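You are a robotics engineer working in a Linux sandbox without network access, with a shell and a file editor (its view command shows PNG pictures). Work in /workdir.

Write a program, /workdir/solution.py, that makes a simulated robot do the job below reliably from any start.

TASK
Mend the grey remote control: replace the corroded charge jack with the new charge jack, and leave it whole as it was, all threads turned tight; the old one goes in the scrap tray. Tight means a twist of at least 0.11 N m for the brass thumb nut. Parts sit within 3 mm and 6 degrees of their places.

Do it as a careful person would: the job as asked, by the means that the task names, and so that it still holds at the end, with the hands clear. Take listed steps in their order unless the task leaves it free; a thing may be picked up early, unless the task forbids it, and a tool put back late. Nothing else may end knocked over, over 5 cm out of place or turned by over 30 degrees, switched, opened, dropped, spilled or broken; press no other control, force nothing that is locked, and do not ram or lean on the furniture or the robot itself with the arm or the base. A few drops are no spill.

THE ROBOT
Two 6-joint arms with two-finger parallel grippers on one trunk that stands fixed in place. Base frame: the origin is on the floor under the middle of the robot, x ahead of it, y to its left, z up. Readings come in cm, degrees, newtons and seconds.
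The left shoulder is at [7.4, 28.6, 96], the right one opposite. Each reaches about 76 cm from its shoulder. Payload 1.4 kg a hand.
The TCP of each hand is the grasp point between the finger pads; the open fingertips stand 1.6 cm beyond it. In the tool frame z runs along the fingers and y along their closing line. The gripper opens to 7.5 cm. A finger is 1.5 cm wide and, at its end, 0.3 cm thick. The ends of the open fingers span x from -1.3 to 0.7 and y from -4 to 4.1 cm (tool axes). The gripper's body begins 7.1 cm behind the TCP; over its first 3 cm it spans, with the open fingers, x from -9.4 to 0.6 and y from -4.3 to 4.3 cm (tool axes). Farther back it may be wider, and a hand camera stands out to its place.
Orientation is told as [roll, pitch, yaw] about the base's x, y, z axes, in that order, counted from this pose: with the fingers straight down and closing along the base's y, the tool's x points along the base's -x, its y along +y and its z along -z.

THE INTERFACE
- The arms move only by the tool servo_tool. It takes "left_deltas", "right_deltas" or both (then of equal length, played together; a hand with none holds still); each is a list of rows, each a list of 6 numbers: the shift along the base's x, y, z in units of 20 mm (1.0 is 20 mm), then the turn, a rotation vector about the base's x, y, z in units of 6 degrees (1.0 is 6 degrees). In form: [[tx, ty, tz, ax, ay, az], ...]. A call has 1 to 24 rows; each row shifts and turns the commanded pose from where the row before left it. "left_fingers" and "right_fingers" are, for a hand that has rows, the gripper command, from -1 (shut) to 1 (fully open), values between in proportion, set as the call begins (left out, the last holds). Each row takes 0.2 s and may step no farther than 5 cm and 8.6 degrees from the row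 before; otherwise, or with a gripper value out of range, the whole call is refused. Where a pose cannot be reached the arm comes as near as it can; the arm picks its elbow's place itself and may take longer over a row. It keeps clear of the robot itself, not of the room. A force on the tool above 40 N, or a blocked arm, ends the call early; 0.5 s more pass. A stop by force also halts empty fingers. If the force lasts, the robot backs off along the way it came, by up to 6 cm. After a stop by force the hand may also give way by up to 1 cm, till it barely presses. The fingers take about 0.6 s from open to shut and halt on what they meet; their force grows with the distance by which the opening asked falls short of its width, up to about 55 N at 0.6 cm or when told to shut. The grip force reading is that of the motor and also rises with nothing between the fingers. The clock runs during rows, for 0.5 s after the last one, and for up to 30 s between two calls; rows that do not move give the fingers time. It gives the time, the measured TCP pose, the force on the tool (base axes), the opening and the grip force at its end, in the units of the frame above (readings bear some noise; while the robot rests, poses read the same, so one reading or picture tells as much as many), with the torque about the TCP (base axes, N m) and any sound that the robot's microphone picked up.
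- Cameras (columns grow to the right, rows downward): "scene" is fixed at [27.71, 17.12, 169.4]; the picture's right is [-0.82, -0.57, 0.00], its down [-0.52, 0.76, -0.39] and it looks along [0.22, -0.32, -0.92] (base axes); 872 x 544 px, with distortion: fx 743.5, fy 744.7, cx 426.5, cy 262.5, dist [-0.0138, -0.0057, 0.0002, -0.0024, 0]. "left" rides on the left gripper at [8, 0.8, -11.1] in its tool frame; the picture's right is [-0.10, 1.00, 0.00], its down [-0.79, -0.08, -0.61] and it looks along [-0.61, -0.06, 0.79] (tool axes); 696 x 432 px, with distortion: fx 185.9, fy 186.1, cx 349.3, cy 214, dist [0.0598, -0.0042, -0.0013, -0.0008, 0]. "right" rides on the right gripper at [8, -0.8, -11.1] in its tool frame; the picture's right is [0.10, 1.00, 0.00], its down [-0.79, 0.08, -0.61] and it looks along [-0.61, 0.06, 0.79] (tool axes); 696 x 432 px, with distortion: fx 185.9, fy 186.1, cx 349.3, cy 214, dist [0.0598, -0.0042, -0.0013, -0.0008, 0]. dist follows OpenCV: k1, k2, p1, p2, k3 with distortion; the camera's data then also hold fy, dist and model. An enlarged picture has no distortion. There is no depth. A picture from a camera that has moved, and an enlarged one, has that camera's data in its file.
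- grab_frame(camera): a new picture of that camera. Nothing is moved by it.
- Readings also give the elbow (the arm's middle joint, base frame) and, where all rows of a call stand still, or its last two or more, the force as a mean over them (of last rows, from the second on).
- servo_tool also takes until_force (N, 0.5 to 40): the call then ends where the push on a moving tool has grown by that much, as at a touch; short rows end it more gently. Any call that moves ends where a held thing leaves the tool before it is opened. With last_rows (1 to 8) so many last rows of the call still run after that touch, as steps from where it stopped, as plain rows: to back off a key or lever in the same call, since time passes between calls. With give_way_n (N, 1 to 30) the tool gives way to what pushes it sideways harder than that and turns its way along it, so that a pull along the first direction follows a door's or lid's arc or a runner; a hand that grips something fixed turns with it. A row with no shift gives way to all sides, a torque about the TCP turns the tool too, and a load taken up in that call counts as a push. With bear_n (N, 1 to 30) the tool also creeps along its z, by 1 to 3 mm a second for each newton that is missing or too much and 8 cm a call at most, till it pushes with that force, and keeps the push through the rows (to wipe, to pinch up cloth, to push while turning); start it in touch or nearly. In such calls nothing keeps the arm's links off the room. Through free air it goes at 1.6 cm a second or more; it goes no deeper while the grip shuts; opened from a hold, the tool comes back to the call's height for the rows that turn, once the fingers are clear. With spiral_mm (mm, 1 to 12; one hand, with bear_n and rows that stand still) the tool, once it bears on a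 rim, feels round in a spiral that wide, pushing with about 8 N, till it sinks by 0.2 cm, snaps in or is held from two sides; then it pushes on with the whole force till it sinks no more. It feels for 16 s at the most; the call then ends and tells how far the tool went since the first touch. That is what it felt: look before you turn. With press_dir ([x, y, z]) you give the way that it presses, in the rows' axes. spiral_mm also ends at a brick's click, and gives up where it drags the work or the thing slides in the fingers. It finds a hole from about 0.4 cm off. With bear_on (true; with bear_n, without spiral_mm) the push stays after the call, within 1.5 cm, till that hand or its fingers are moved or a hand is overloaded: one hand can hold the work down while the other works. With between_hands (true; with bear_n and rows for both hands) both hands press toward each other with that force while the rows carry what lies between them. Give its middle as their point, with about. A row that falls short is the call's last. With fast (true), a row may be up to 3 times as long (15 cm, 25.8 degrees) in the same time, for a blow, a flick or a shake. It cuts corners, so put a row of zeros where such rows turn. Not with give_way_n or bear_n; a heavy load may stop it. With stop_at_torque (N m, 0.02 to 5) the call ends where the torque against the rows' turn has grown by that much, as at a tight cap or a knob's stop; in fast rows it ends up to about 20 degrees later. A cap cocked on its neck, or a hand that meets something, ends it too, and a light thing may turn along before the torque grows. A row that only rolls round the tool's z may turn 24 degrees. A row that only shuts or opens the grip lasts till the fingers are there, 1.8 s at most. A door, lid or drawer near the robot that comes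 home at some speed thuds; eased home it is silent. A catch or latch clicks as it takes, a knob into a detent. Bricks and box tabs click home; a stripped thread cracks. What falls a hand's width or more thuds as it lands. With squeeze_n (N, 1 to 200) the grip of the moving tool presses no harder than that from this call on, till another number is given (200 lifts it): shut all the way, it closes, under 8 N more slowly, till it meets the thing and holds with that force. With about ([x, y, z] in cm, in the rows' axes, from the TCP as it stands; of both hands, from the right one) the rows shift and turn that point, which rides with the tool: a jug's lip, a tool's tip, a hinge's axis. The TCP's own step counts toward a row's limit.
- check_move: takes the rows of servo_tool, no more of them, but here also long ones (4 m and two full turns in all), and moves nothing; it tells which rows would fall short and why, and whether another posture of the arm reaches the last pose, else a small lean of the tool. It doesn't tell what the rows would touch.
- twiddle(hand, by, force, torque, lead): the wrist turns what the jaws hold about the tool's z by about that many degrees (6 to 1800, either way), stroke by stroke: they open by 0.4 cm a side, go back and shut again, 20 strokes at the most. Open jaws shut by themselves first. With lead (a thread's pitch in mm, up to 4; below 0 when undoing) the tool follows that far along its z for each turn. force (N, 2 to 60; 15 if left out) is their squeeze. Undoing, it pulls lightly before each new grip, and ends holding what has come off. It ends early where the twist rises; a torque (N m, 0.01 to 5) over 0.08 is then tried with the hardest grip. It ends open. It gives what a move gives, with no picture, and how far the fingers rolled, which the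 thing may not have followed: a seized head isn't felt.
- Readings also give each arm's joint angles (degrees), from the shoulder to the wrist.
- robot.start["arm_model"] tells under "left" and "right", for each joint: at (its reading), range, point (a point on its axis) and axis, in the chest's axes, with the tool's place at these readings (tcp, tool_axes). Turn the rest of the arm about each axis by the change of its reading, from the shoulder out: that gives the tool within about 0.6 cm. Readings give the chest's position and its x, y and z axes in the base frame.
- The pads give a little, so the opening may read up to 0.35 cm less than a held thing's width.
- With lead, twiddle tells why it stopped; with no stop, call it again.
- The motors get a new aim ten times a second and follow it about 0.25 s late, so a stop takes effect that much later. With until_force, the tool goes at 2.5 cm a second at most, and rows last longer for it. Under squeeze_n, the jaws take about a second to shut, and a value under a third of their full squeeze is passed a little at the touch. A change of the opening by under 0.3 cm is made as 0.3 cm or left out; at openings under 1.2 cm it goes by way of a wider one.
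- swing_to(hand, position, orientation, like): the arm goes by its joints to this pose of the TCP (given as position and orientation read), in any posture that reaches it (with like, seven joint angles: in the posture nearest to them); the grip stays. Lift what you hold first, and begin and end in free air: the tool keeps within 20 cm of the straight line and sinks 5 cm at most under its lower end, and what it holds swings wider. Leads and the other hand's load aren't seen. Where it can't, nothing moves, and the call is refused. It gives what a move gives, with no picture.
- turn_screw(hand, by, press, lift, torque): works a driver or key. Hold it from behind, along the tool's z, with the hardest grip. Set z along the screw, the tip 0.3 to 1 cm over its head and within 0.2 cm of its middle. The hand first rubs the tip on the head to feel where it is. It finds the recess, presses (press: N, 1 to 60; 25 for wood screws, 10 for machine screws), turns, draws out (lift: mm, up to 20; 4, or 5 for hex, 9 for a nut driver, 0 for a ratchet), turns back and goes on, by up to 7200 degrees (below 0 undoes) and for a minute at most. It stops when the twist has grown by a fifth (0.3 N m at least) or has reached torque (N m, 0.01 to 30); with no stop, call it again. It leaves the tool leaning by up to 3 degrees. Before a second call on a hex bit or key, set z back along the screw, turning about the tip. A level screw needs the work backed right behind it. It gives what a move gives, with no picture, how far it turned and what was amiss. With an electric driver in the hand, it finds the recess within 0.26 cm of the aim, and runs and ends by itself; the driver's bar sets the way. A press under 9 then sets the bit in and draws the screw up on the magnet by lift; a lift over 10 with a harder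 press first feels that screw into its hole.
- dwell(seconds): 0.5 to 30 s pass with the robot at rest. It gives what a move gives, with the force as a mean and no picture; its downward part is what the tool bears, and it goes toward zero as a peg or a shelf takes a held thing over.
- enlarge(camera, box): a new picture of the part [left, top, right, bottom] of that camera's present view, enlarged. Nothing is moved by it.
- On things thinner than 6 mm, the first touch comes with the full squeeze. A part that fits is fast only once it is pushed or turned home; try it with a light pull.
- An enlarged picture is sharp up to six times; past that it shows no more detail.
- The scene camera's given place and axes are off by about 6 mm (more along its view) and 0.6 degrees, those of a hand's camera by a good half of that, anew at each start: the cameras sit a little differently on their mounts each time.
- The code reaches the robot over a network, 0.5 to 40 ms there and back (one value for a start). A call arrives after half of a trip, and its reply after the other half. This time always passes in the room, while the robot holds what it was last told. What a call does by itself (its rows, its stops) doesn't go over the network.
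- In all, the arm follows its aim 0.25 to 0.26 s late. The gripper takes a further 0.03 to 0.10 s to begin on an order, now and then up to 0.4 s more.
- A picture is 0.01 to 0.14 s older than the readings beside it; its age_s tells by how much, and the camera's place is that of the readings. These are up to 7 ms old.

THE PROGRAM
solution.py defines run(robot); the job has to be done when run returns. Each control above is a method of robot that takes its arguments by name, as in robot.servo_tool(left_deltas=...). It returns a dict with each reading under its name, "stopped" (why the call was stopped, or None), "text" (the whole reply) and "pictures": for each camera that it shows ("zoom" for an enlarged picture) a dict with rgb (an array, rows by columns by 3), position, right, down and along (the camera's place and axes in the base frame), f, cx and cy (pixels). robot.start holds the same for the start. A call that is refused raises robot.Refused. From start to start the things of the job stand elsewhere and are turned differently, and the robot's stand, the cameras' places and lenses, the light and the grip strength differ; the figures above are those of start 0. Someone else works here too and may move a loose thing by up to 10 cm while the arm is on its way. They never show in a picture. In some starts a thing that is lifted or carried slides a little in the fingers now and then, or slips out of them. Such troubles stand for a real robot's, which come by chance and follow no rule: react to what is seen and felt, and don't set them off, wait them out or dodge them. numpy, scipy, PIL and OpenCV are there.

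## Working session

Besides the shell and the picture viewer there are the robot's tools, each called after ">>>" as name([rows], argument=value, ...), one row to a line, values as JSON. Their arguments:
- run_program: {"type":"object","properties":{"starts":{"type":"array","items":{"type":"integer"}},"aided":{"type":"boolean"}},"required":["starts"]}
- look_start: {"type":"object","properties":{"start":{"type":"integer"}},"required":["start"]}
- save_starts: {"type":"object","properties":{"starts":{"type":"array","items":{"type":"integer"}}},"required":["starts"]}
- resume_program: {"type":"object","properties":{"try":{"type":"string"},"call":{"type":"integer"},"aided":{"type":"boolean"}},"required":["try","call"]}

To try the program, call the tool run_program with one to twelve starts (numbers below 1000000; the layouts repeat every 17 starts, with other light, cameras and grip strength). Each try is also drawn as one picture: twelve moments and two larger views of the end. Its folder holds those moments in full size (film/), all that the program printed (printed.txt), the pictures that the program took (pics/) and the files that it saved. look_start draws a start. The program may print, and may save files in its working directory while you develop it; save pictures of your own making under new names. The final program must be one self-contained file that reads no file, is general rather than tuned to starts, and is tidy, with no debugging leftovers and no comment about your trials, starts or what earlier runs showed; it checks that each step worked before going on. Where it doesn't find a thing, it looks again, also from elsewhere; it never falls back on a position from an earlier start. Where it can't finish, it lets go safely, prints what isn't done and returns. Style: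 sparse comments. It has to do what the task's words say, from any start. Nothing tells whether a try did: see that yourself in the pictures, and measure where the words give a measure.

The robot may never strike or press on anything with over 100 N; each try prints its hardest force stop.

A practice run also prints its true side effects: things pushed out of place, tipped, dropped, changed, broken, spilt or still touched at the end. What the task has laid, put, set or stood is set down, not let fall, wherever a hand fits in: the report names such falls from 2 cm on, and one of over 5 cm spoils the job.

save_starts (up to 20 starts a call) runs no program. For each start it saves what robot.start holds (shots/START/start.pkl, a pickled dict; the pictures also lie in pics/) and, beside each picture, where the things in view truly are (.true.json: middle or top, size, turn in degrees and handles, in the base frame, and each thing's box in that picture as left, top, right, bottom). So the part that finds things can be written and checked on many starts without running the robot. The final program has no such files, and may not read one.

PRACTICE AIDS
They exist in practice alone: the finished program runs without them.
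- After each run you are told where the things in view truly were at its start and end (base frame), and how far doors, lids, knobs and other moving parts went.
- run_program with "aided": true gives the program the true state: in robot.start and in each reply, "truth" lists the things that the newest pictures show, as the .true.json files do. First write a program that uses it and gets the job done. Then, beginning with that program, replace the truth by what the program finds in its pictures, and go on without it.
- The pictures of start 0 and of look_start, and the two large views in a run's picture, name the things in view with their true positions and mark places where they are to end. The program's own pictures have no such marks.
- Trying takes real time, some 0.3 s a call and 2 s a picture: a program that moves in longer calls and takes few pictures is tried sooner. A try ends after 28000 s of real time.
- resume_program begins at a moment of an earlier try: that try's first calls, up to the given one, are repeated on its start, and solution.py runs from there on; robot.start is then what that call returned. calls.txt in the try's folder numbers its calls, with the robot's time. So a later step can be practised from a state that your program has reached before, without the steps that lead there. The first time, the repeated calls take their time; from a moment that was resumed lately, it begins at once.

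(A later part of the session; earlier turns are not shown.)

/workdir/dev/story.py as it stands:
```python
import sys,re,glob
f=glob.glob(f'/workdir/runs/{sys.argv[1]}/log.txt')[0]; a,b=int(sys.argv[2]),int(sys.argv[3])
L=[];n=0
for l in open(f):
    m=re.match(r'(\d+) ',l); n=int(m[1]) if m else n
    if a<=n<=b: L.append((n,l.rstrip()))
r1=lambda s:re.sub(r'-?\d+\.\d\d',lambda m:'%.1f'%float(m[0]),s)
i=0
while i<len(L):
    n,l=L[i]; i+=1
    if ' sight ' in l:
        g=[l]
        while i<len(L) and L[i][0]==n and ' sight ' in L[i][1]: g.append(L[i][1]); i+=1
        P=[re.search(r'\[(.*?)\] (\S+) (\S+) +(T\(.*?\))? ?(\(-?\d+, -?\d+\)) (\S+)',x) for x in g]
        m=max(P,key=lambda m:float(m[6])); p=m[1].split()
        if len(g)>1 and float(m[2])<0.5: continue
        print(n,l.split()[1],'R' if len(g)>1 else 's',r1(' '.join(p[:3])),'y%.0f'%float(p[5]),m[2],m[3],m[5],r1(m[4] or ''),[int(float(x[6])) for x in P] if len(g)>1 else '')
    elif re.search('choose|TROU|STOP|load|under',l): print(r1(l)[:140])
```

>>> run_program(starts=[730,731,732,733,734,735,736,737], aided=true)

```text
start 730: the program ran to its end; ended at 520 s after 305 calls; force stops 0; side effects: none; picture: runs/086_start730/film.png
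truly, at the start (base frame, cm): yellow battery pack middle [46.9, 3.0, 81.5], turned -90.0 degrees; red pack clamp middle [46.9, -3.3, 82.4], turned -90.0 degrees; new charge jack middle [41.2, 10.8, 75.9], turned -104.0 degrees; brass thumb nut middle [46.9, -5.4, 83.2], turned -90.0 degrees; scrap tray top [57.0, 18.3, 75.6], turned -90.0 degrees; grey remote control middle [52.9, -1.2, 79.4], turned -90.0 degrees; scrap tray middle [57.0, 18.3, 76.1], turned -90.0 degrees; repair board middle [52.5, -3.2, 76.2], turned -90.0 degrees
truly, at the end (base frame, cm): yellow battery pack middle [46.9, 2.8, 81.5], turned -90.0 degrees; red pack clamp middle [44.9, -6.0, 81.9], turned -84.0 degrees; new charge jack middle [41.2, 10.8, 75.9], turned -104.0 degrees; brass thumb nut middle [52.7, -23.4, 75.9], turned -67.0 degrees; scrap tray top [57.0, 18.3, 75.6], turned -90.0 degrees; grey remote control middle [53.0, -1.3, 79.4], turned -90.0 degrees; repair board middle [52.5, -3.2, 76.2], turned -90.0 degrees; scrap tray middle [57.0, 18.3, 76.1], turned -90.0 degrees; brown carton right bottom flap middle [60.2, 54.5, 74.4], turned to -0.0 degrees (shut 90.0, open 0.0); brown carton back bottom flap middle [59.8, 57.5, 75.1], turned to 0.0 degrees (shut 90.0, open 0.0); repair leaflet middle [85.4, -3.6, 87.3], turned -94.0 degrees; brown carton right wall middle [68.0, 54.5, 74.4], turned to 2.0 degrees (shut 90.0, open 0.0)
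truly, parts that move: brown carton right bottom flap turns from 90 (shut) to 0 (open) degrees: -0 at the start, -0 to -0 on the way, -0 at the end; brown carton back bottom flap turns from 90 (shut) to 0 (open) degrees: 0 at the start, 0 to 0 on the way, 0 at the end; brown carton right wall turns from 90 (shut) to 0 (open) degrees: 2 at the start, 2 to 2 on the way, 2 at the end
0@0 1@22 drop@146 C(-1.8 -0.1 6.6 y-6 t80) 2@166 [198 the pack clamp does not come off the remote control] [236 the pack clamp does not come off the remote control] [271 the pack clamp does not come off the remote control] [305 the pack clamp does not come off the remote control] GAVE UP

start 731: the program ran to its end; ended at 1405 s after 800 calls; force stops 0; side effects: none; picture: runs/086_start731/film.png
truly, at the start (base frame, cm): yellow battery pack middle [46.9, -7.1, 81.5], turned -90.0 degrees; red pack clamp middle [46.9, -13.3, 82.4], turned -90.0 degrees; new charge jack middle [43.1, 4.7, 75.9], turned 171.0 degrees; brass thumb nut middle [46.9, -15.4, 83.2], turned -90.0 degrees; scrap tray top [53.6, 10.2, 75.6], turned 58.0 degrees; scrap tray middle [53.6, 10.2, 76.1], turned 58.0 degrees; grey remote control middle [52.9, -11.2, 79.4], turned -90.0 degrees; repair board middle [52.5, -13.2, 76.2], turned -90.0 degrees
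truly, at the end (base frame, cm): yellow battery pack middle [47.9, 0.9, 80.1], turned -90.0 degrees; red pack clamp middle [41.8, -32.4, 76.1], turned 97.0 degrees; new charge jack middle [43.1, 4.7, 75.9], turned 171.0 degrees; brass thumb nut middle [52.6, -33.0, 75.9], turned -114.0 degrees; corroded charge jack middle [46.8, -3.1, 79.2], turned -90.0 degrees; scrap tray top [53.6, 10.2, 75.6], turned 57.0 degrees; grey remote control middle [52.8, -11.2, 79.4], turned -90.0 degrees; repair board middle [52.5, -13.2, 76.2], turned -90.0 degrees; repair leaflet middle [79.4, -8.0, 87.3], turned -88.0 degrees; scrap tray middle [53.6, 10.2, 76.1], turned 57.0 degrees; brown carton right bottom flap middle [60.3, 44.5, 74.4], turned to -0.0 degrees (shut 90.0, open 0.0); brown carton back bottom flap middle [59.9, 47.5, 75.1], turned to 0.0 degrees (shut 90.0, open 0.0); orange t-shirt middle [70.7, -57.6, 77.7], its own corners (two of the hem, then the upper outer ends) [[72.7, -63.1, 74.3], [69.0, -57.7, 74.1], [72.5, -48.4, 74.1], [75.7, -55.5, 74.1]], the middle of its top edge [72.4, -53.7, 79.3], 17% lying open
truly, parts that move: brown carton right bottom flap turns from 90 (shut) to 0 (open) degrees: -0 at the start, -0 to -0 on the way, -0 at the end; brown carton back bottom flap turns from 90 (shut) to 0 (open) degrees: 0 at the start, 0 to 0 on the way, 0 at the end; brown carton right wall turns from 90 (shut) to 0 (open) degrees: 2 at the start, 2 to 2 on the way, 2 at the end
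0@0 1@24 drop@163 C(-1.9 1.4 6.6 y-3 t78) 2@191 C(-4.1 -16.2 0.9 y-12 t90) drop@246 C(1.9 -10.9 0.9 y-173 t0) 2@298 C(1.9 -10.9 0.9 y-173 t0) drop@304 C(0.1 9.0 7.0 y-0 t7) 3@341 C(-7.5 25.9 1.4 y-150 t0) drop@410 C(-1.0 10.4 7.5 y-5 t0) 3@459 [499 the battery pack does not come off the remote control] [520 no hand has room there] [571 the right arm stopped: stopped in row 8 (right hand): the he] C(-8.4 25.5 1.4 y150 t0) drop@644 C(1.1 16.3 4.9 y-0 t55) 3@663 C(1.1 16.3 4.9 y-0 t55) drop@732 C(2.6 -0.5 6.7 y-16 t84) 2@753 C(-5.0 -17.0 0.9 y-173 t90)

start 732: the program ran to its end; ended at 1367 s after 816 calls; force stops 0; side effects: mend clamp on the floor; picture: runs/086_start732/film.png
truly, at the start (base frame, cm): yellow battery pack middle [31.9, 3.0, 81.5], turned -90.0 degrees; red pack clamp middle [31.9, -3.3, 82.4], turned -90.0 degrees; new charge jack middle [33.0, 15.9, 75.9], turned 126.0 degrees; brass thumb nut middle [31.9, -5.4, 83.2], turned -90.0 degrees; scrap tray top [23.2, 15.8, 75.6], turned -174.0 degrees; grey remote control middle [37.9, -1.2, 79.4], turned -90.0 degrees; scrap tray middle [23.2, 15.8, 76.1], turned -174.0 degrees; repair board middle [37.5, -3.2, 76.2], turned -90.0 degrees; red tape gun middle [57.3, 35.9, 76.9], turned 2.0 degrees
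truly, at the end (base frame, cm): yellow battery pack middle [29.1, 20.1, 76.6], turned 93.0 degrees; red pack clamp middle [27.7, 41.3, 0.9], turned -50.0 degrees; new charge jack middle [33.0, 15.9, 75.9], turned 126.0 degrees; brass thumb nut middle [37.7, -23.5, 75.9], turned -44.0 degrees; corroded charge jack middle [31.8, 6.8, 79.2], turned -90.0 degrees; scrap tray top [23.1, 15.8, 75.6], turned -174.0 degrees; grey remote control middle [37.8, -1.3, 79.4], turned -90.0 degrees; scrap tray middle [23.1, 15.8, 76.1], turned -174.0 degrees; repair board middle [37.5, -3.2, 76.2], turned -90.0 degrees; red tape gun middle [57.3, 35.9, 76.9], turned 2.0 degrees; repair leaflet middle [69.0, -1.9, 87.3], turned -78.0 degrees; orange t-shirt middle [55.8, -47.6, 77.7], its own corners (two of the hem, then the upper outer ends) [[57.8, -53.1, 74.3], [54.1, -47.7, 74.1], [57.5, -38.3, 74.1], [60.7, -45.5, 74.1]], the middle of its top edge [57.5, -43.7, 79.3], 17% lying open; blue lead middle [52.6, -64.5, 74.3]; brown carton right bottom flap middle [45.2, 54.5, 74.4], turned to -0.0 degrees (shut 90.0, open 0.0); brown carton right wall middle [53.0, 54.5, 74.4], turned to 2.0 degrees (shut 90.0, open 0.0)
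truly, parts that move: brown carton right bottom flap turns from 90 (shut) to 0 (open) degrees: -0 at the start, -0 to -0 on the way, -0 at the end; brown carton back bottom flap turns from 90 (shut) to 0 (open) degrees: 0 at the start, 0 to 0 on the way, 0 at the end; brown carton right wall turns from 90 (shut) to 0 (open) degrees: 2 at the start, 2 to 2 on the way, 2 at the end; brown carton back wall turns from 90 (shut) to 0 (open) degrees: 178 at the start, 178 to 178 on the way, 178 at the end; brown carton right top flap turns from 90 (shut) to 0 (open) degrees: -0 at the start, -0 to -0 on the way, -0 at the end; brown carton back top flap turns from 90 (shut) to 0 (open) degrees: 0 at the start, 0 to 0 on the way, 0 at the end
0@0 1@39 drop@150 C(-1.8 0.3 6.7 y-4 t84) 2@168 [203 the right arm stopped: stopped in row 12 (right hand): the h] C(-2.5 -17.6 0.9 y39 t0) drop@211 [215 the pack clamp has moved] C(-0.9 -14.3 0.9 y171 t90) 2@242 [274 the pack clamp does not come off the remote control] C(-0.9 -14.3 0.9 y171 t90) drop@291 C(0.2 8.2 6.7 y1 t20) 3@332 C(8.5 24.2 1.4 y1 t0) drop@376 C(0.3 9.8 7.0 y-13 t21) 3@394 C(7.9 24.1 1.4 y-179 t0) drop@440 C(-2.8 25.6 1.4 y-177 t180) 3@457 C(-2.8 25.6 1.4 y-177 t180) drop@515 C(1.4 1.5 7.2 y13 t56) 2@564 [594 the pack clamp does not come off the remote control] [645 the pack clamp does not come off the remote control] [686 the left arm stopped: stopped in row 8 (left hand): the held] [816 the pack clamp was not found] GAVE UP

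start 733: the program ran to its end; ended at 437 s after 263 calls; force stops 0; side effects: none; picture: runs/086_start733/film.png
truly, at the start (base frame, cm): yellow battery pack middle [36.9, 3.0, 81.5], turned -90.0 degrees; red pack clamp middle [36.9, -3.3, 82.4], turned -90.0 degrees; new charge jack middle [31.3, -0.1, 75.9], turned 54.0 degrees; brass thumb nut middle [36.9, -5.4, 83.2], turned -90.0 degrees; scrap tray top [47.0, 18.3, 75.6], turned -90.0 degrees; grey remote control middle [42.9, -1.2, 79.4], turned -90.0 degrees; scrap tray middle [47.0, 18.3, 76.1], turned -90.0 degrees; repair board middle [42.5, -3.2, 76.2], turned -90.0 degrees; orange t-shirt middle [60.8, -47.6, 77.7], its own corners (two of the hem, then the upper outer ends) [[62.8, -53.1, 74.3], [59.1, -47.7, 74.1], [62.5, -38.3, 74.1], [65.7, -45.5, 74.1]], the middle of its top edge [62.5, -43.7, 79.3], 17% lying open; blue lead middle [57.6, -64.5, 74.3]
truly, at the end (base frame, cm): yellow battery pack middle [36.8, 2.8, 81.5], turned -90.0 degrees; red pack clamp middle [35.7, -26.4, 76.0], turned -127.0 degrees; new charge jack middle [31.3, -0.1, 75.9], turned 54.0 degrees; brass thumb nut middle [42.8, -23.3, 75.9], turned -66.0 degrees; scrap tray top [47.0, 18.3, 75.6], turned -90.0 degrees; repair board middle [42.5, -3.2, 76.2], turned -90.0 degrees; grey remote control middle [42.9, -1.3, 79.4], turned -90.0 degrees; scrap tray middle [47.0, 18.3, 76.1], turned -90.0 degrees; brown carton right bottom flap middle [50.2, 54.5, 74.4], turned to -0.0 degrees (shut 90.0, open 0.0); brown carton back bottom flap middle [49.8, 57.5, 75.1], turned to 0.0 degrees (shut 90.0, open 0.0); orange t-shirt middle [60.8, -47.6, 77.7], its own corners (two of the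 hem, then the upper outer ends) [[62.8, -53.1, 74.3], [59.1, -47.7, 74.1], [62.5, -38.3, 74.1], [65.7, -45.5, 74.1]], the middle of its top edge [62.5, -43.7, 79.3], 17% lying open; red tape gun middle [62.3, 35.9, 76.9], turned 2.0 degrees; brown carton right wall middle [58.0, 54.5, 74.4], turned to 2.0 degrees (shut 90.0, open 0.0); brown carton back wall middle [58.0, 57.5, 75.1], turned to 178.0 degrees (shut 90.0, open 0.0)
truly, parts that move: brown carton right bottom flap turns from 90 (shut) to 0 (open) degrees: -0 at the start, -0 to -0 on the way, -0 at the end; brown carton back bottom flap turns from 90 (shut) to 0 (open) degrees: 0 at the start, 0 to 0 on the way, 0 at the end; brown carton right wall turns from 90 (shut) to 0 (open) degrees: 2 at the start, 2 to 2 on the way, 2 at the end; brown carton back wall turns from 90 (shut) to 0 (open) degrees: 178 at the start, 178 to 178 on the way, 178 at the end
0@0 1@22 drop@125 C(-6.3 -3.3 0.8 y-18 t171) 2@143 C(-6.3 -3.3 0.8 y-18 t171) drop@164 [184 no hand has room there] [251 the right arm stopped: right hand out of reach, approached a] [257 the right arm stopped: right hand out of reach, approached a] [263 the right arm stopped: right hand out of reach, approached a] GAVE UP

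start 734: the program ran to its end; ended at 524 s after 305 calls; force stops 0; side effects: none; picture: runs/086_start734/film.png
truly, at the start (base frame, cm): yellow battery pack middle [46.9, 2.9, 81.5], turned -90.0 degrees; red pack clamp middle [46.9, -3.3, 82.4], turned -90.0 degrees; new charge jack middle [46.5, 12.6, 75.9], turned 34.0 degrees; brass thumb nut middle [46.9, -5.4, 83.2], turned -90.0 degrees; scrap tray top [52.0, 20.2, 75.6], turned -13.0 degrees; grey remote control middle [52.9, -1.2, 79.4], turned -90.0 degrees; scrap tray middle [52.0, 20.2, 76.1], turned -13.0 degrees; repair board middle [52.5, -3.2, 76.2], turned -90.0 degrees
truly, at the end (base frame, cm): yellow battery pack middle [46.9, 3.0, 81.5], turned -90.0 degrees; red pack clamp middle [48.6, -5.8, 82.1], turned -83.0 degrees; new charge jack middle [46.5, 12.6, 75.9], turned 34.0 degrees; brass thumb nut middle [52.9, -23.5, 75.9], turned -55.0 degrees; scrap tray top [52.0, 20.2, 75.6], turned -13.0 degrees; grey remote control middle [52.9, -1.2, 79.4], turned -90.0 degrees; repair board middle [52.5, -3.2, 76.2], turned -90.0 degrees; scrap tray middle [52.0, 20.2, 76.1], turned -13.0 degrees; repair leaflet middle [82.0, 1.0, 87.3], turned -88.0 degrees; brown carton right bottom flap middle [60.3, 54.5, 74.4], turned to -0.0 degrees (shut 90.0, open 0.0); brown carton back bottom flap middle [59.9, 57.5, 75.1], turned to 0.0 degrees (shut 90.0, open 0.0)
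truly, parts that move: brown carton right bottom flap turns from 90 (shut) to 0 (open) degrees: -0 at the start, -0 to -0 on the way, -0 at the end; brown carton back bottom flap turns from 90 (shut) to 0 (open) degrees: 0 at the start, 0 to 0 on the way, 0 at the end
0@0 1@23 drop@142 C(2.0 -0.3 7.0 y3 t140) 2@166 [196 the pack clamp does not come off the remote control] [229 the pack clamp does not come off the remote control] [268 the pack clamp does not come off the remote control] [305 the pack clamp does not come off the remote control] GAVE UP

start 735: the program ran to its end; ended at 537 s after 306 calls; force stops 0; side effects: none; picture: runs/086_start735/film.png
truly, at the start (base frame, cm): yellow battery pack middle [46.9, -7.0, 81.5], turned -90.0 degrees; red pack clamp middle [46.9, -13.3, 82.4], turned -90.0 degrees; new charge jack middle [43.5, 2.3, 75.9], turned 14.0 degrees; brass thumb nut middle [46.9, -15.4, 83.2], turned -90.0 degrees; scrap tray top [51.8, 10.2, 75.6], turned 36.0 degrees; grey remote control middle [52.9, -11.2, 79.4], turned -90.0 degrees; scrap tray middle [51.8, 10.2, 76.1], turned 36.0 degrees; repair board middle [52.5, -13.2, 76.2], turned -90.0 degrees
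truly, at the end (base frame, cm): yellow battery pack middle [46.8, -7.3, 81.5], turned -90.0 degrees; red pack clamp middle [45.1, -16.0, 82.0], turned -81.0 degrees; new charge jack middle [43.5, 2.3, 75.9], turned 14.0 degrees; brass thumb nut middle [52.5, -33.5, 75.9], turned 49.0 degrees; scrap tray top [51.8, 10.2, 75.6], turned 36.0 degrees; grey remote control middle [52.8, -11.5, 79.4], turned -90.0 degrees; repair board middle [52.4, -13.3, 76.2], turned -90.0 degrees; scrap tray middle [51.8, 10.2, 76.1], turned 36.0 degrees; repair leaflet middle [83.5, -15.8, 87.3], turned -88.0 degrees; brown carton right bottom flap middle [60.2, 44.5, 74.4], turned to -0.0 degrees (shut 90.0, open 0.0); brown carton back bottom flap middle [59.8, 47.5, 75.1], turned to 0.0 degrees (shut 90.0, open 0.0); brown carton right wall middle [68.0, 44.5, 74.4], turned to 2.0 degrees (shut 90.0, open 0.0); brown carton back wall middle [68.0, 47.5, 75.1], turned to 178.0 degrees (shut 90.0, open 0.0)
truly, parts that move: brown carton right bottom flap turns from 90 (shut) to 0 (open) degrees: -0 at the start, -0 to -0 on the way, -0 at the end; brown carton back bottom flap turns from 90 (shut) to 0 (open) degrees: 0 at the start, 0 to 0 on the way, 0 at the end; brown carton right wall turns from 90 (shut) to 0 (open) degrees: 2 at the start, 2 to 2 on the way, 2 at the end; brown carton front bottom flap turns from 90 (shut) to 0 (open) degrees: 0 at the start, 0 to 0 on the way, 0 at the end; brown carton back wall turns from 90 (shut) to 0 (open) degrees: 178 at the start, 178 to 178 on the way, 178 at the end
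0@0 1@32 drop@156 C(-2.1 -0.4 6.9 y17 t169) 2@174 [202 the pack clamp does not come off the remote control] [238 the pack clamp does not come off the remote control] [272 the pack clamp does not come off the remote control] [306 the pack clamp does not come off the remote control] GAVE UP

start 736: the program ran to its end; ended at 1642 s after 1012 calls; force stops 0; side effects: none; picture: runs/086_start736/film.png
truly, at the start (base frame, cm): yellow battery pack middle [46.9, -7.1, 81.5], turned -90.0 degrees; red pack clamp middle [46.9, -13.3, 82.4], turned -90.0 degrees; new charge jack middle [41.2, -3.4, 75.9], turned -146.0 degrees; brass thumb nut middle [46.9, -15.4, 83.2], turned -90.0 degrees; scrap tray top [54.9, 10.0, 75.6], turned -103.0 degrees; grey remote control middle [52.9, -11.2, 79.4], turned -90.0 degrees; repair board middle [52.5, -13.2, 76.2], turned -90.0 degrees; scrap tray middle [54.9, 10.0, 76.1], turned -103.0 degrees
truly, at the end (base frame, cm): yellow battery pack middle [44.2, 9.3, 76.6], turned 94.0 degrees; red pack clamp middle [39.1, -16.9, 76.1], turned -7.0 degrees; new charge jack middle [41.2, -3.4, 75.9], turned -146.0 degrees; brass thumb nut middle [52.8, -33.3, 75.9], turned 47.0 degrees; corroded charge jack middle [46.8, -3.2, 79.2], turned -90.0 degrees; scrap tray top [54.9, 10.0, 75.6], turned -103.0 degrees; grey remote control middle [52.8, -11.3, 79.4], turned -90.0 degrees; repair board middle [52.5, -13.2, 76.2], turned -90.0 degrees; brown carton right bottom flap middle [60.3, 44.5, 74.4], turned to -0.0 degrees (shut 90.0, open 0.0); brown carton back bottom flap middle [59.9, 47.5, 75.1], turned to 0.0 degrees (shut 90.0, open 0.0); scrap tray middle [54.9, 10.0, 76.1], turned -103.0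 degrees; repair leaflet middle [84.3, -11.3, 87.3], turned -79.0 degrees; orange t-shirt middle [70.7, -57.6, 77.7], its own corners (two of the hem, then the upper outer ends) [[72.7, -63.1, 74.3], [69.0, -57.7, 74.1], [72.5, -48.4, 74.1], [75.7, -55.5, 74.1]], the middle of its top edge [72.4, -53.7, 79.3], 17% lying open
truly, parts that move: brown carton right bottom flap turns from 90 (shut) to 0 (open) degrees: -0 at the start, -0 to -0 on the way, -0 at the end; brown carton back bottom flap turns from 90 (shut) to 0 (open) degrees: 0 at the start, 0 to 0 on the way, 0 at the end; brown carton right wall turns from 90 (shut) to 0 (open) degrees: 2 at the start, 2 to 2 on the way, 2 at the end
0@0 1@25 drop@139 C(-13.0 -1.3 -0.4 y3 t171) 2@157 C(-13.0 -1.3 -0.4 y3 t171) drop@242 C(2.3 -14.5 0.8 y-162 t171) 2@359 C(2.3 -14.5 0.8 y-162 t171) drop@364 C(-11.1 2.3 1.0 y29 t77) 3@402 C(-11.1 2.3 1.0 y29 t77) drop@485 [500 the fingers missed the battery pack] [524 the battery pack has moved] [550 the battery pack has moved] C(0.1 9.6 6.9 y-1 t23) 3@730 C(-6.7 22.3 1.4 y-149 t0) drop@781 C(-2.6 24.8 1.4 y-176 t180) 3@832 C(-2.6 24.8 1.4 y-176 t180) drop@837 C(-7.7 -1.4 0.9 y83 t0) 2@946 C(-7.7 -1.4 0.9 y83 t0)

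start 737: the program ran to its end; ended at 428 s after 263 calls; force stops 0; side effects: none; picture: runs/086_start737/film.png
truly, at the start (base frame, cm): yellow battery pack middle [31.9, -2.0, 81.5], turned -90.0 degrees; red pack clamp middle [31.9, -8.3, 82.4], turned -90.0 degrees; new charge jack middle [38.9, 6.0, 75.9], turned -32.0 degrees; brass thumb nut middle [31.9, -10.4, 83.2], turned -90.0 degrees; scrap tray top [38.4, 15.1, 75.6], turned -80.0 degrees; grey remote control middle [37.9, -6.2, 79.4], turned -90.0 degrees; scrap tray middle [38.4, 15.1, 76.1], turned -80.0 degrees; repair board middle [37.5, -8.2, 76.2], turned -90.0 degrees; red tape gun middle [57.3, 30.9, 76.9], turned 2.0 degrees; repair leaflet middle [70.0, -9.1, 87.3], turned -92.0 degrees
truly, at the end (base frame, cm): yellow battery pack middle [31.9, -2.2, 81.5], turned -90.0 degrees; red pack clamp middle [22.1, -10.9, 75.3], turned 15.0 degrees; new charge jack middle [38.9, 6.0, 75.9], turned -32.0 degrees; brass thumb nut middle [37.4, -28.6, 75.9], turned -65.0 degrees; scrap tray top [38.4, 15.1, 75.6], turned -80.0 degrees; grey remote control middle [37.9, -6.3, 79.4], turned -90.0 degrees; repair board middle [37.5, -8.2, 76.2], turned -90.0 degrees; scrap tray middle [38.4, 15.1, 76.1], turned -80.0 degrees; orange t-shirt middle [55.8, -52.6, 77.7], its own corners (two of the hem, then the upper outer ends) [[57.8, -58.1, 74.3], [54.1, -52.7, 74.1], [57.5, -43.3, 74.1], [60.7, -50.5, 74.1]], the middle of its top edge [57.5, -48.7, 79.3], 17% lying open
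truly, parts that move: brown carton right bottom flap turns from 90 (shut) to 0 (open) degrees: -0 at the start, -0 to -0 on the way, -0 at the end; brown carton back bottom flap turns from 90 (shut) to 0 (open) degrees: 0 at the start, 0 to 0 on the way, 0 at the end; brown carton right wall turns from 90 (shut) to 0 (open) degrees: 2 at the start, 2 to 2 on the way, 2 at the end; brown carton back wall turns from 90 (shut) to 0 (open) degrees: 178 at the start, 178 to 178 on the way, 178 at the end; brown carton front bottom flap turns from 90 (shut) to 0 (open) degrees: 0 at the start, 0 to 0 on the way, 0 at the end; brown carton right top flap turns from 90 (shut) to 0 (open) degrees: -0 at the start, -0 to -0 on the way, -0 at the end; brown carton back top flap turns from 90 (shut) to 0 (open) degrees: 0 at the start, 0 to 0 on the way, 0 at the end
0@0 1@22 drop@132 C(-9.8 -0.4 0.1 y105 t180) 2@150 C(-9.8 -0.4 0.1 y105 t180) drop@215 [221 the pack clamp has moved] [248 the pack clamp lies where no hand gets at it] [257 the left arm stopped: left hand out of reach, approached as ] [263 the pack clamp has moved] GAVE UP
```

```bash
cd /workdir && f(){ awk -v a=$2 -v b=$3 '($1+0>=a && $1+0<=b)' runs/086_start$1/log.txt | grep -v -E "anchor|nudge| fix |travel|sight" | cut -c1-150; echo; }; f 730 166 198; f 734 166 196; f 735 174 202; python dev/show.py 086_start730,086_start734,086_start735 "(tag=='ends' and n<200) or (tag=='fix' and 189<n<200)" 4 0.45
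```

```text
177 l ends [-1.45 -0.37 6.00 0.00 0.00 4.64] [2.20 6.37] C(-1.8 -0.1 6.6 y-6 t80)
184 r ends [-1.45 0.90 6.00 0.00 0.00 3.18] [2.30 11.37] C(-1.8 -0.1 6.6 y-6 t80)
184 l askew [-0.90 -4.55 5.04] [-2.35 4.66 8.49] [-1.63 0.06 6.76] [0.06 0.07] 9.93 C(-1.8 -0.1 6.6 y-6 t80)
184 r choose 1.92 0.72 [-1.74 0.78 9.53 0.00 -25.00 98.97]
191 r go [0.18 0.07 0.38 0.08 -0.55 -0.11] 
192 r go [0.05 0.02 -0.05 0.10 -0.17 0.17] 
193 r go [0.06 0.02 0.26 0.00 -0.21 -0.23] 
194 r go [0.05 0.02 0.08 -0.04 -0.02 0.06] 
195 r grip 0.22 58.90 
197 r grip 1.34 0.10 
198 r go [0.20 0.09 0.29 0.16 -0.33 0.02] 

177 l ends [2.56 -0.91 6.00 0.00 0.00 164.25] [6.97 2.92] C(2.0 -0.3 7.0 y3 t140)
184 r ends [2.46 0.83 6.00 0.00 0.00 171.03] [12.00 2.36] C(2.0 -0.3 7.0 y3 t140)
184 l askew [2.04 4.48 8.95] [1.84 -4.93 5.31] [1.94 -0.22 7.13] [0.01 0.11] 10.10 C(2.0 -0.3 7.0 y3 t140)
184 r choose 1.98 0.34 [1.96 0.50 9.92 -0.00 -25.00 88.80]
189 r go [0.14 -0.08 0.08 0.14 -0.17 -0.07] 
190 r go [-0.01 -0.05 0.06 0.05 -0.08 -0.02] 
191 r go [0.07 -0.07 0.06 -0.04 0.11 -0.03] 
192 r go [-0.13 -0.15 -0.15 -0.52 0.58 -0.00] 
193 r grip 0.00 0.40 
195 r grip 1.10 0.00 
196 r go [-0.01 0.01 0.05 -0.19 0.28 0.04] 

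184 l ends [-1.60 -1.45 6.00 0.00 0.00 18.89] [2.17 10.96] C(-2.1 -0.4 6.9 y17 t169)
190 r ends [-1.72 -0.04 6.00 0.00 0.00 17.10] [2.68 10.53] C(-2.1 -0.4 6.9 y17 t169)
190 l askew [-0.39 -5.28 7.00] [-3.51 4.40 6.83] [-1.95 -0.44 6.92] [0.21 0.18] 10.17 C(-2.1 -0.4 6.9 y17 t169)
190 r choose 1.56 0.69 [-2.31 0.70 9.26 0.00 -11.00 107.88]
195 r go [0.02 -0.10 0.05 -0.12 0.17 0.02] 
196 r go [0.07 -0.08 0.13 -0.07 0.08 -0.09] 
197 r go [-0.06 -0.07 -0.07 -0.07 0.08 0.01] 
198 r go [-0.01 -0.16 -0.11 -0.02 0.21 -0.17] 
199 r grip 0.00 6.00 
201 r grip 1.10 0.00 
202 r go [-0.07 0.06 -0.09 0.00 0.00 0.10] 

8 [177, 184, 190, 177, 184, 184, 190, 194]
```

View /tmp/k.png

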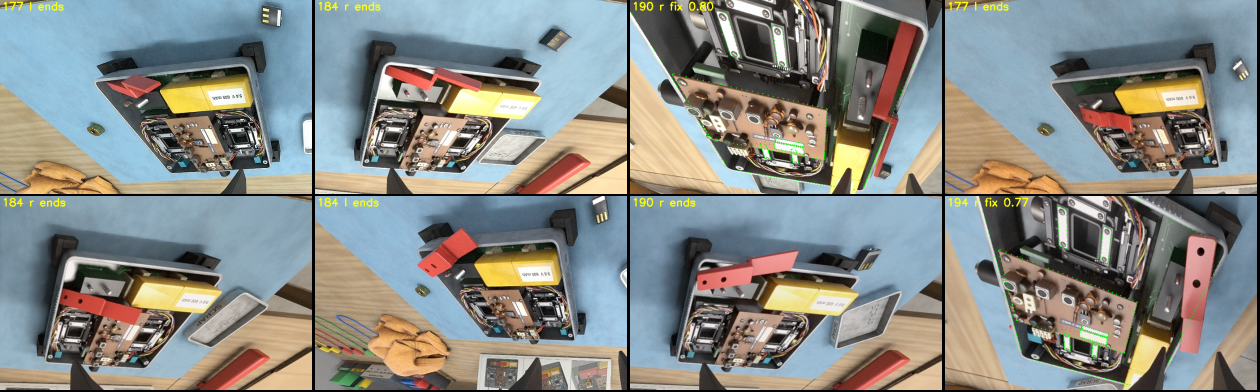

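```bash
cd /workdir && cat > solution.py <<'EOF'
def run(robot):
    robot.enlarge(camera="right", box=[250,130,450,260])
    for f in (-0.3,-0.5,-0.7,-1):
        r=robot.servo_tool(right_deltas=[[0]*6], right_fingers=f, squeeze_n=35); print(r['right_grip_width'], r['right_position'])
        robot.enlarge(camera="right", box=[250,130,450,260])
EOF
```

```text
(no output)
```

>>> resume_program(try="086_start735", call=198)

```text
start 735: the program ran to its end; ended at 343 s after 9 calls; force stops 0; side effects: mend clamp is still touched; picture: runs/087_start735/film.png
truly, at the start (base frame, cm): yellow battery pack middle [46.9, -7.0, 81.5], turned -90.0 degrees; red pack clamp middle [46.9, -13.3, 82.4], turned -90.0 degrees; new charge jack middle [43.5, 2.3, 75.9], turned 14.0 degrees; brass thumb nut middle [46.9, -15.4, 83.2], turned -90.0 degrees; scrap tray top [51.8, 10.2, 75.6], turned 36.0 degrees; grey remote control middle [52.9, -11.2, 79.4], turned -90.0 degrees; scrap tray middle [51.8, 10.2, 76.1], turned 36.0 degrees; repair board middle [52.5, -13.2, 76.2], turned -90.0 degrees
truly, at the end (base frame, cm): yellow battery pack middle [46.9, -7.1, 81.5], turned -90.0 degrees; red pack clamp middle [45.2, -16.0, 82.1], turned -83.0 degrees; new charge jack middle [43.5, 2.3, 75.9], turned 14.0 degrees; scrap tray top [51.8, 10.2, 75.6], turned 36.0 degrees; grey remote control middle [53.0, -11.3, 79.4], turned -90.0 degrees; repair board middle [52.5, -13.2, 76.2], turned -90.0 degrees; scrap tray middle [51.8, 10.2, 76.1], turned 36.0 degrees; brown carton right bottom flap middle [60.2, 44.5, 74.4], turned to -0.0 degrees (shut 90.0, open 0.0); brown carton back bottom flap middle [59.8, 47.5, 75.1], turned to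 0.0 degrees (shut 90.0, open 0.0); repair leaflet middle [83.5, -15.8, 87.3], turned -88.0 degrees; brown carton front bottom flap middle [59.8, 61.5, 74.2], turned to 0.0 degrees (shut 90.0, open 0.0); brown carton right wall middle [68.0, 44.5, 74.4], turned to 2.0 degrees (shut 90.0, open 0.0); brown carton back wall middle [68.0, 47.5, 75.1], turned to 178.0 degrees (shut 90.0, open 0.0)
truly, parts that move: brown carton right bottom flap turns from 90 (shut) to 0 (open) degrees: -0 at the start, -0 to -0 on the way, -0 at the end; brown carton back bottom flap turns from 90 (shut) to 0 (open) degrees: 0 at the start, 0 to 0 on the way, 0 at the end; brown carton right wall turns from 90 (shut) to 0 (open) degrees: 2 at the start, 2 to 2 on the way, 2 at the end; brown carton front bottom flap turns from 90 (shut) to 0 (open) degrees: 0 at the start, 0 to 0 on the way, 0 at the end; brown carton back wall turns from 90 (shut) to 0 (open) degrees: 178 at the start, 178 to 178 on the way, 178 at the end
2.59 [45.18, -14.88, 83.07]
1.89 [45.28, -14.85, 83.08]
1.1 [44.96, -14.91, 83.08]
0.0 [44.63, -14.97, 83.29]
```

```bash
cd /workdir && python - <<'EOF'
import cv2,glob,numpy as np
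F=sorted(glob.glob('runs/087_start735/pics/*.png'))[-5:]; print(F)
I=[cv2.resize(cv2.imread(f),(400,260)) for f in F]; I.append(I[0]*0)
cv2.imwrite('/tmp/k.png',np.vstack([np.hstack(I[:3]),np.hstack(I[3:6])]))
EOF
```

```text
['runs/087_start735/pics/236_zoom.png', 'runs/087_start735/pics/238_zoom.png', 'runs/087_start735/pics/240_zoom.png', 'runs/087_start735/pics/242_zoom.png', 'runs/087_start735/pics/244_zoom.png']
```

View /tmp/k.png

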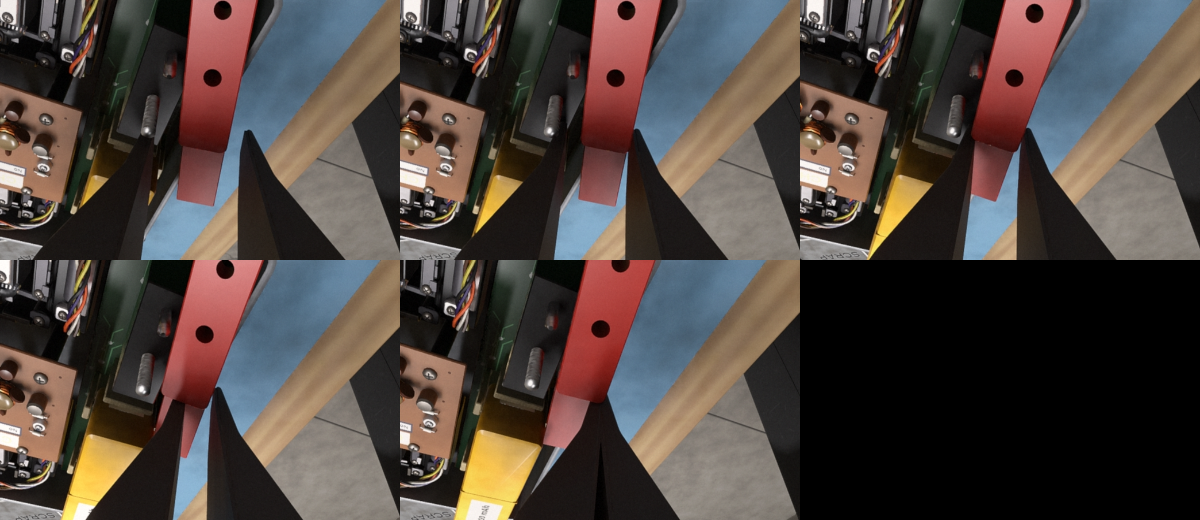

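```bash
cd /workdir && f(){ awk -v a=$2 -v b=$3 '($1+0>=a && $1+0<=b)' runs/086_start$1/log.txt | grep -v -E "anchor|nudge| fix |travel|sight|ends" | cut -c1-130; echo; }; f 731 459 575;  f 731 663 735 | head -30; python dev/story.py 086_start731 663 735; python dev/show.py 086_start731 "(tag=='ends' and (459<n<575 or 663<n<735))" 4 0.45
```

```text
474 l askew [3.75 13.40 -3.44] [-2.14 5.22 8.51] [0.80 9.31 2.53] [0.49 1.52] 15.63 C(-1.0 10.4 7.5 y-5 t0)
488 l askew [0.63 15.03 5.38] [-1.15 4.43 7.50] [-0.26 9.73 6.44] [0.03 0.30] 10.96 C(-1.0 10.4 7.5 y-5 t0)
488 r choose 1.51 0.28 [-0.51 8.28 9.13 0.00 0.00 80.47]
495 r go [-0.03 0.17 -1.15 0.09 0.37 0.22] 
496 r grip 0.00 13.20 
498 r grip 1.11 0.00 
499 r go [-0.06 -0.02 0.01 0.00 0.09 -0.10] 
520 l askew [0.63 14.41 5.76] [-0.33 4.22 6.30] [0.15 9.31 6.03] [0.92 0.67] 10.24 C(0.0 9.8 6.6 y1 t15)
533 l moving [-0.06 0.01 -0.07 0.14 0.12 -0.00]
542 l askew [0.25 14.31 5.63] [-0.32 4.25 6.33] [-0.03 9.28 5.98] [1.05 0.70] 10.10 C(0.0 9.8 6.6 y1 t15)
556 l askew [-0.42 14.80 7.99] [-0.30 4.16 6.23] [-0.36 9.48 7.11] [0.87 0.43] 10.79 C(0.0 9.8 6.6 y1 t15)
556 r choose 0.77 0.73 [-0.36 9.20 9.49 -0.00 10.00 -89.34]
561 r go [0.12 0.08 0.21 0.37 -0.44 0.06] 
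562 r go [0.12 0.08 -0.10 0.07 -0.47 0.09] 
563 r go [0.16 0.15 0.25 0.26 -0.36 0.09] 
564 r go [0.11 0.19 0.12 0.27 -0.65 0.14] 
565 r grip 2.81 30.90 
567 r go [-0.02 -0.03 0.22 0.11 -0.09 -0.03] 
568 r free 0.87 1.20
569 r STOP stopped in row 8 (right hand): the held thing left the tool; the commanded pose is now the measured one [0.60 0.40 -2.6

671 l moving [-0.08 0.05 -0.19 0.40 0.59 0.03]
680 l askew [0.57 13.00 10.66] [3.31 20.66 -1.36] [1.94 16.83 4.65] [0.20 1.53] 14.51 C(1.1 16.3 4.9 y-0 t55)
694 l askew [0.46 13.04 10.45] [1.73 19.18 1.02] [1.09 16.11 5.74] [0.52 4.30] 11.32 C(1.1 16.3 4.9 y-0 t55)
708 l askew [-1.81 -0.83 4.52] [-6.24 3.84 8.11] [-4.02 1.50 6.31] [26.49 32.14] 7.36 C(1.1 16.3 4.9 y-0 t55)
723 l askew [-10.05 0.20 -14.38] [-6.23 -7.31 -3.06] [-8.14 -3.55 -8.72] [23.19 14.98] 14.11 C(1.1 16.3 4.9 y-0 t55)
732 r choose 0.57 0.91 [1.81 -9.31 1.89 -0.37 -10.94 -82.32]

667 l s 0.5 8.7 3.8 y-3 0.21 1.00 (0, 0) T(1.1 16.3 3.5 y-0 t55) 
732 l R 3.3 15.2 0.3 y33 0.65 0.65 (0, 90) T(1.1 16.3 3.5 y-0 t55) [-55, 3, 3]
732 r choose 0.6 0.9 [1.8 -9.3 1.9 -0.4 -10.9 -82.3]
18 [467, 474, 481, 488, 513, 520, 535, 542, 549, 556, 673, 680, 687, 694, 701, 708, 715, 723]
```

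View /tmp/k.png

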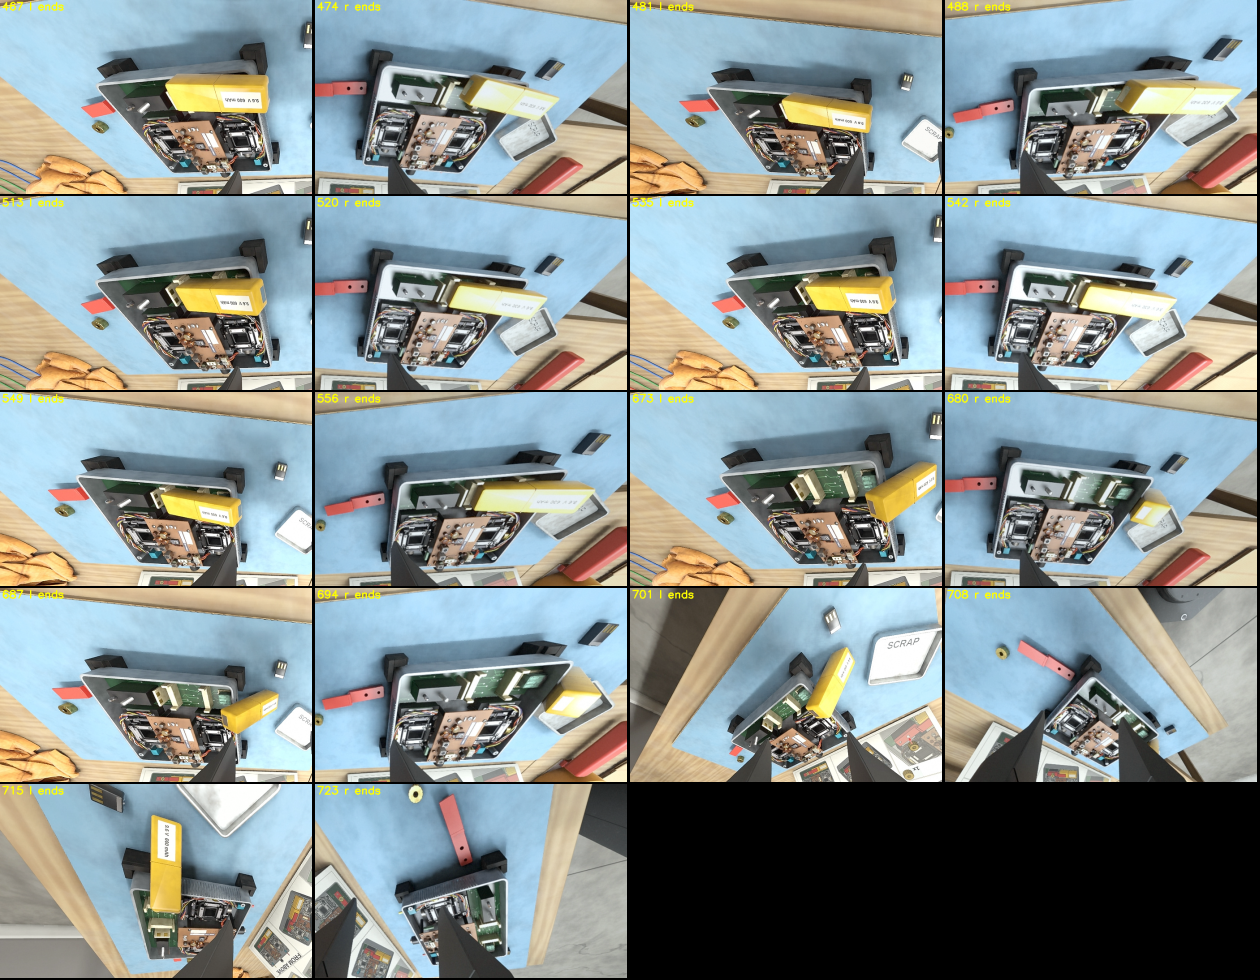

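```bash
cd /workdir && python dev/story.py 086_start736 485 730 | head -40; echo; python dev/story.py 086_start733 164 263 | tail -22; awk '($1+0>=243 && $1+0<=257)' runs/086_start733/log.txt | cut -c1-170 | grep -v sight
```

```text
485 l R -11.1 1.0 -0.9 y-158 0.69 1.00 (0, 90) T(-11.1 2.3 -0.4 y29 t77) [10, 18, 8]
485 r choose 0.1 1.3 [-11.1 1.0 2.7 0.0 -0.1 -68.3]
493 r s -11.2 2.0 -0.7 y-152 0.64 1.00 (0, 90) T(-11.1 2.3 -0.4 y29 t77) 
495 r s -11.2 2.1 -0.1 y-152 0.65 1.00 (0, 90) T(-11.1 2.3 -0.4 y29 t77) 
497 r s -11.4 2.6 0.2 y-152 0.63 1.00 (0, 90) T(-11.1 2.3 -0.4 y29 t77) 
TROUBLE the fingers missed the battery pack
519 r R -10.6 2.0 -1.1 y-0 0.62 1.00 (0, 90) T(-12.1 1.9 -0.7 y37 t78) [-8, 20, -16]
519 r choose 0.0 1.1 [-10.6 2.0 2.5 -0.5 -0.0 -90.1]
524 r s -10.7 3.1 -0.8 y0 0.40 1.00 (0, 90) T(-12.1 1.9 -0.7 y37 t78) 
TROUBLE the battery pack has moved
543 r R -10.6 5.1 -1.0 y-0 0.63 1.00 (0, 90) T(-12.1 1.9 -0.7 y37 t78) [-36, 22, -18]
543 l choose 0.0 1.0 [-10.6 5.5 2.5 -0.4 -11.1 -90.1]
550 l s -10.5 6.8 -0.6 y1 0.28 1.00 (0, 90) T(-12.1 1.9 -0.7 y37 t78) 
TROUBLE the battery pack has moved
577 l R -12.2 -0.2 -1.6 y-154 0.64 1.00 (0, 90) T(-12.1 1.9 -0.7 y37 t78) [-56, 10, 10]
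577 l choose 0.1 1.1 [-12.7 0.7 1.8 0.1 -25.2 -63.8]
583 l s -11.7 0.7 -1.0 y-145 0.54 1.00 (0, 90) T(-12.1 1.9 -0.7 y37 t78) 
585 l s -11.8 0.9 -0.7 y-145 0.58 1.00 (0, 90) T(-12.1 1.9 -0.7 y37 t78) 
589 l s -11.8 0.9 -0.3 y-145 0.56 1.00 (0, 90) T(-12.1 1.9 -0.7 y37 t78) 
594 l load [-0.2 -0.1 0.6 -0.0 0.1 -0.1] 0.5 37 [-11.7 0.7 0.4 -0.3 0.1 -145.6] T(-12.2 2.1 0.5 y37 t78)
594 l choose 2.2 3.9 [-4.1 24.1 2.9 -62.4 -12.3 92.2]
598 l load [0.3 0.1 -0.2 0.1 0.6 0.1] 0.5 33 [-1.4 23.8 3.5 0.5 -59.3 -20.9] T(-2.5 23.6 2.7 y169 t138)
610 l R -3.2 23.2 -0.1 y167 1.00 0.33 (0, 90) T(-3.2 23.3 -0.0 y167 t180) [5, 31, 31]
611 l R -3.2 23.2 -0.1 y167 1.00 0.33 (0, 90) T(-3.2 23.3 -0.0 y167 t180) [5, 31, 31]
617 l R -3.2 23.2 -0.1 y-13 0.90 1.00 (0, 90) T(-3.2 23.3 -0.0 y167 t180) [10, 50, 50]
617 l choose 0.0 3.3 [-3.1 23.2 3.5 -1.0 -0.3 -102.9]
623 l s -3.2 23.4 0.5 y-13 0.79 1.00 (0, 90) T(-3.2 23.3 -0.0 y167 t180) 
625 l s -3.2 23.4 0.5 y-13 0.81 1.00 (0, 90) T(-3.2 23.3 -0.0 y167 t180) 
627 l s -3.2 23.4 0.3 y-13 0.81 1.00 (0, 90) T(-3.2 23.3 -0.0 y167 t180) 
632 l load [0.0 0.0 -0.0 -0.0 2.3 -0.5] 0.8 49 [-3.3 23.6 1.5 2.8 -0.1 -13.3] T(-3.4 23.4 1.2 y167 t180)
632 l choose 1.3 2.4 [-7.9 22.9 3.0 60.0 0.3 -70.6]
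636 l load [-0.0 0.0 0.1 0.0 1.8 0.3] 0.7 45 [-4.9 24.0 3.8 1.5 -60.3 20.3] T(-5.8 23.5 2.9 y-162 t121)
652 l R -6.8 23.2 -0.1 y-161 0.81 1.00 (0, -90) T(-6.9 23.3 -0.0 y-161 t90) [-12, 16, 36]
652 l choose 0.1 4.3 [-6.8 23.2 3.5 -0.7 0.1 -71.5]
656 l s -7.0 23.5 0.6 y-161 0.82 1.00 (0, -90) T(-6.9 23.3 -0.0 y-161 t90) 
658 l s -7.0 23.4 0.4 y-162 0.83 1.00 (0, -90) T(-6.9 23.3 -0.0 y-161 t90) 
663 l s -6.9 23.4 0.3 y-161 0.82 1.00 (0, -90) T(-6.9 23.3 -0.0 y-161 t90) 
667 l load [-0.0 0.1 -0.0 0.2 1.9 0.5] 0.9 55 [-7.2 23.5 1.6 -2.2 -2.2 -161.7] T(-7.0 23.4 1.3 y-161 t91)
667 l choose 1.4 2.1 [-6.2 24.1 3.0 60.2 -1.8 -92.0]
671 l load [0.0 0.0 -0.1 0.1 -1.4 -0.1] 0.8 51 [-3.2 24.2 3.5 0.6 59.6 179.2] T(-4.0 24.0 2.7 y178 t29)

196 r choose 0.4 0.2 [-4.1 -20.4 1.6 -0.7 1.4 -29.0]
200 r s -5.4 -19.9 -0.6 y-119 0.97 1.00 (8, 180) T(-5.5 -19.7 -0.1 y-118 t171) 
202 r s -5.3 -19.9 -0.7 y-119 0.97 1.00 (8, 180) T(-5.5 -19.7 -0.1 y-118 t171) 
207 r s -5.2 -20.0 -0.7 y-119 0.91 1.00 (8, 180) T(-5.5 -19.7 -0.1 y-118 t171) 
211 r load [-0.0 0.0 -0.1 -0.0 0.7 -0.8] 0.9 75 [-5.2 -19.9 0.9 -1.9 -1.5 -117.0] T(-5.5 -19.8 1.3 y-117 t172)
211 r choose 2.4 0.8 [9.4 -20.6 1.9 -60.0 -1.7 71.2]
215 r load [-0.1 -0.0 0.1 -0.1 -0.5 0.2] 0.9 72 [11.3 -22.0 3.1 -0.1 -60.1 -19.6] T(10.3 -22.3 3.1 y-10 t121)
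227 r R 11.7 -22.9 -0.4 y-25 0.55 0.85 (0, 0) T(11.3 -22.5 -0.1 y-18 t171) [13, -54, -60, -40]
228 r R 11.3 -22.6 -0.2 y-18 0.77 0.95 (8, 180) T(11.3 -22.6 -0.1 y-18 t171) [18, -26, -50, 65]
228 r choose 0.1 3.8 [11.6 -21.8 2.1 0.6 -0.2 71.7]
232 r s 11.3 -22.4 -0.2 y-19 0.98 1.00 (8, 180) T(11.3 -22.6 -0.1 y-18 t171) 
234 r s 11.3 -22.4 -0.1 y-18 0.98 1.00 (8, 180) T(11.3 -22.6 -0.1 y-18 t171) 
237 r s 11.3 -22.4 -0.1 y-18 0.97 1.00 (8, 180) T(11.3 -22.6 -0.1 y-18 t171) 
240 r load [0.0 0.0 -0.1 -0.0 0.5 -0.0] 0.9 73 [11.4 -22.4 1.5 -1.7 -0.7 -18.3] T(11.4 -22.6 1.5 y-18 t171)
240 r choose 2.1 0.7 [-3.9 -20.2 1.9 -60.0 -0.3 50.6]
244 r load [-0.1 -0.0 0.1 -0.3 -0.2 -0.0] 1.0 74 [-3.0 -22.1 3.1 -0.2 -59.4 -40.0] T(-3.5 -22.5 3.2 y-31 t120)
249 r STOP right hand out of reach, approached as far as the arm can [2.0 -2.5 -2.5] 2.4
TROUBLE the right arm stopped: right hand out of reach, approached as far as the arm can
255 r STOP right hand out of reach, approached as far as the arm can [2.1 -1.4 -0.4] 2.4
TROUBLE the right arm stopped: right hand out of reach, approached as far as the arm can
261 r STOP right hand out of reach, approached as far as the arm can [1.9 0.4 -1.0] 2.4
TROUBLE the right arm stopped: right hand out of reach, approached as far as the arm can
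243 r travel [0.14 0.14 0.06 -0.06 -0.33 0.30] 
244 r load [-0.10 -0.01 0.13 -0.29 -0.21 -0.02] 0.96 74 [-3.00 -22.14 3.15 -0.17 -59.41 -39.97] T(-3.50 -22.46 3.21 y-31 t120)
245 r go [-0.31 -0.20 -0.24 0.14 0.53 0.22] 
246 r go [-0.26 -0.16 -0.69 1.27 0.78 -0.71] 
248 r grip 2.42 0.00 
249 r STOP right hand out of reach, approached as far as the arm can [2.00 -2.50 -2.50] 2.42 
250 r anchor [0.03 0.00 -0.02 0.08 -0.06 0.00] 
251 l anchor [0.00 0.00 0.00 0.00 0.00 -0.00] 
254 r anchor [0.01 -0.01 -0.01 0.00 -0.00 0.00] 
255 r STOP right hand out of reach, approached as far as the arm can [2.10 -1.40 -0.40] 2.42 
256 r anchor [0.00 0.00 -0.01 -0.00 0.00 -0.00] 
257 l anchor [0.00 0.00 0.00 0.00 0.00 -0.00] 
```

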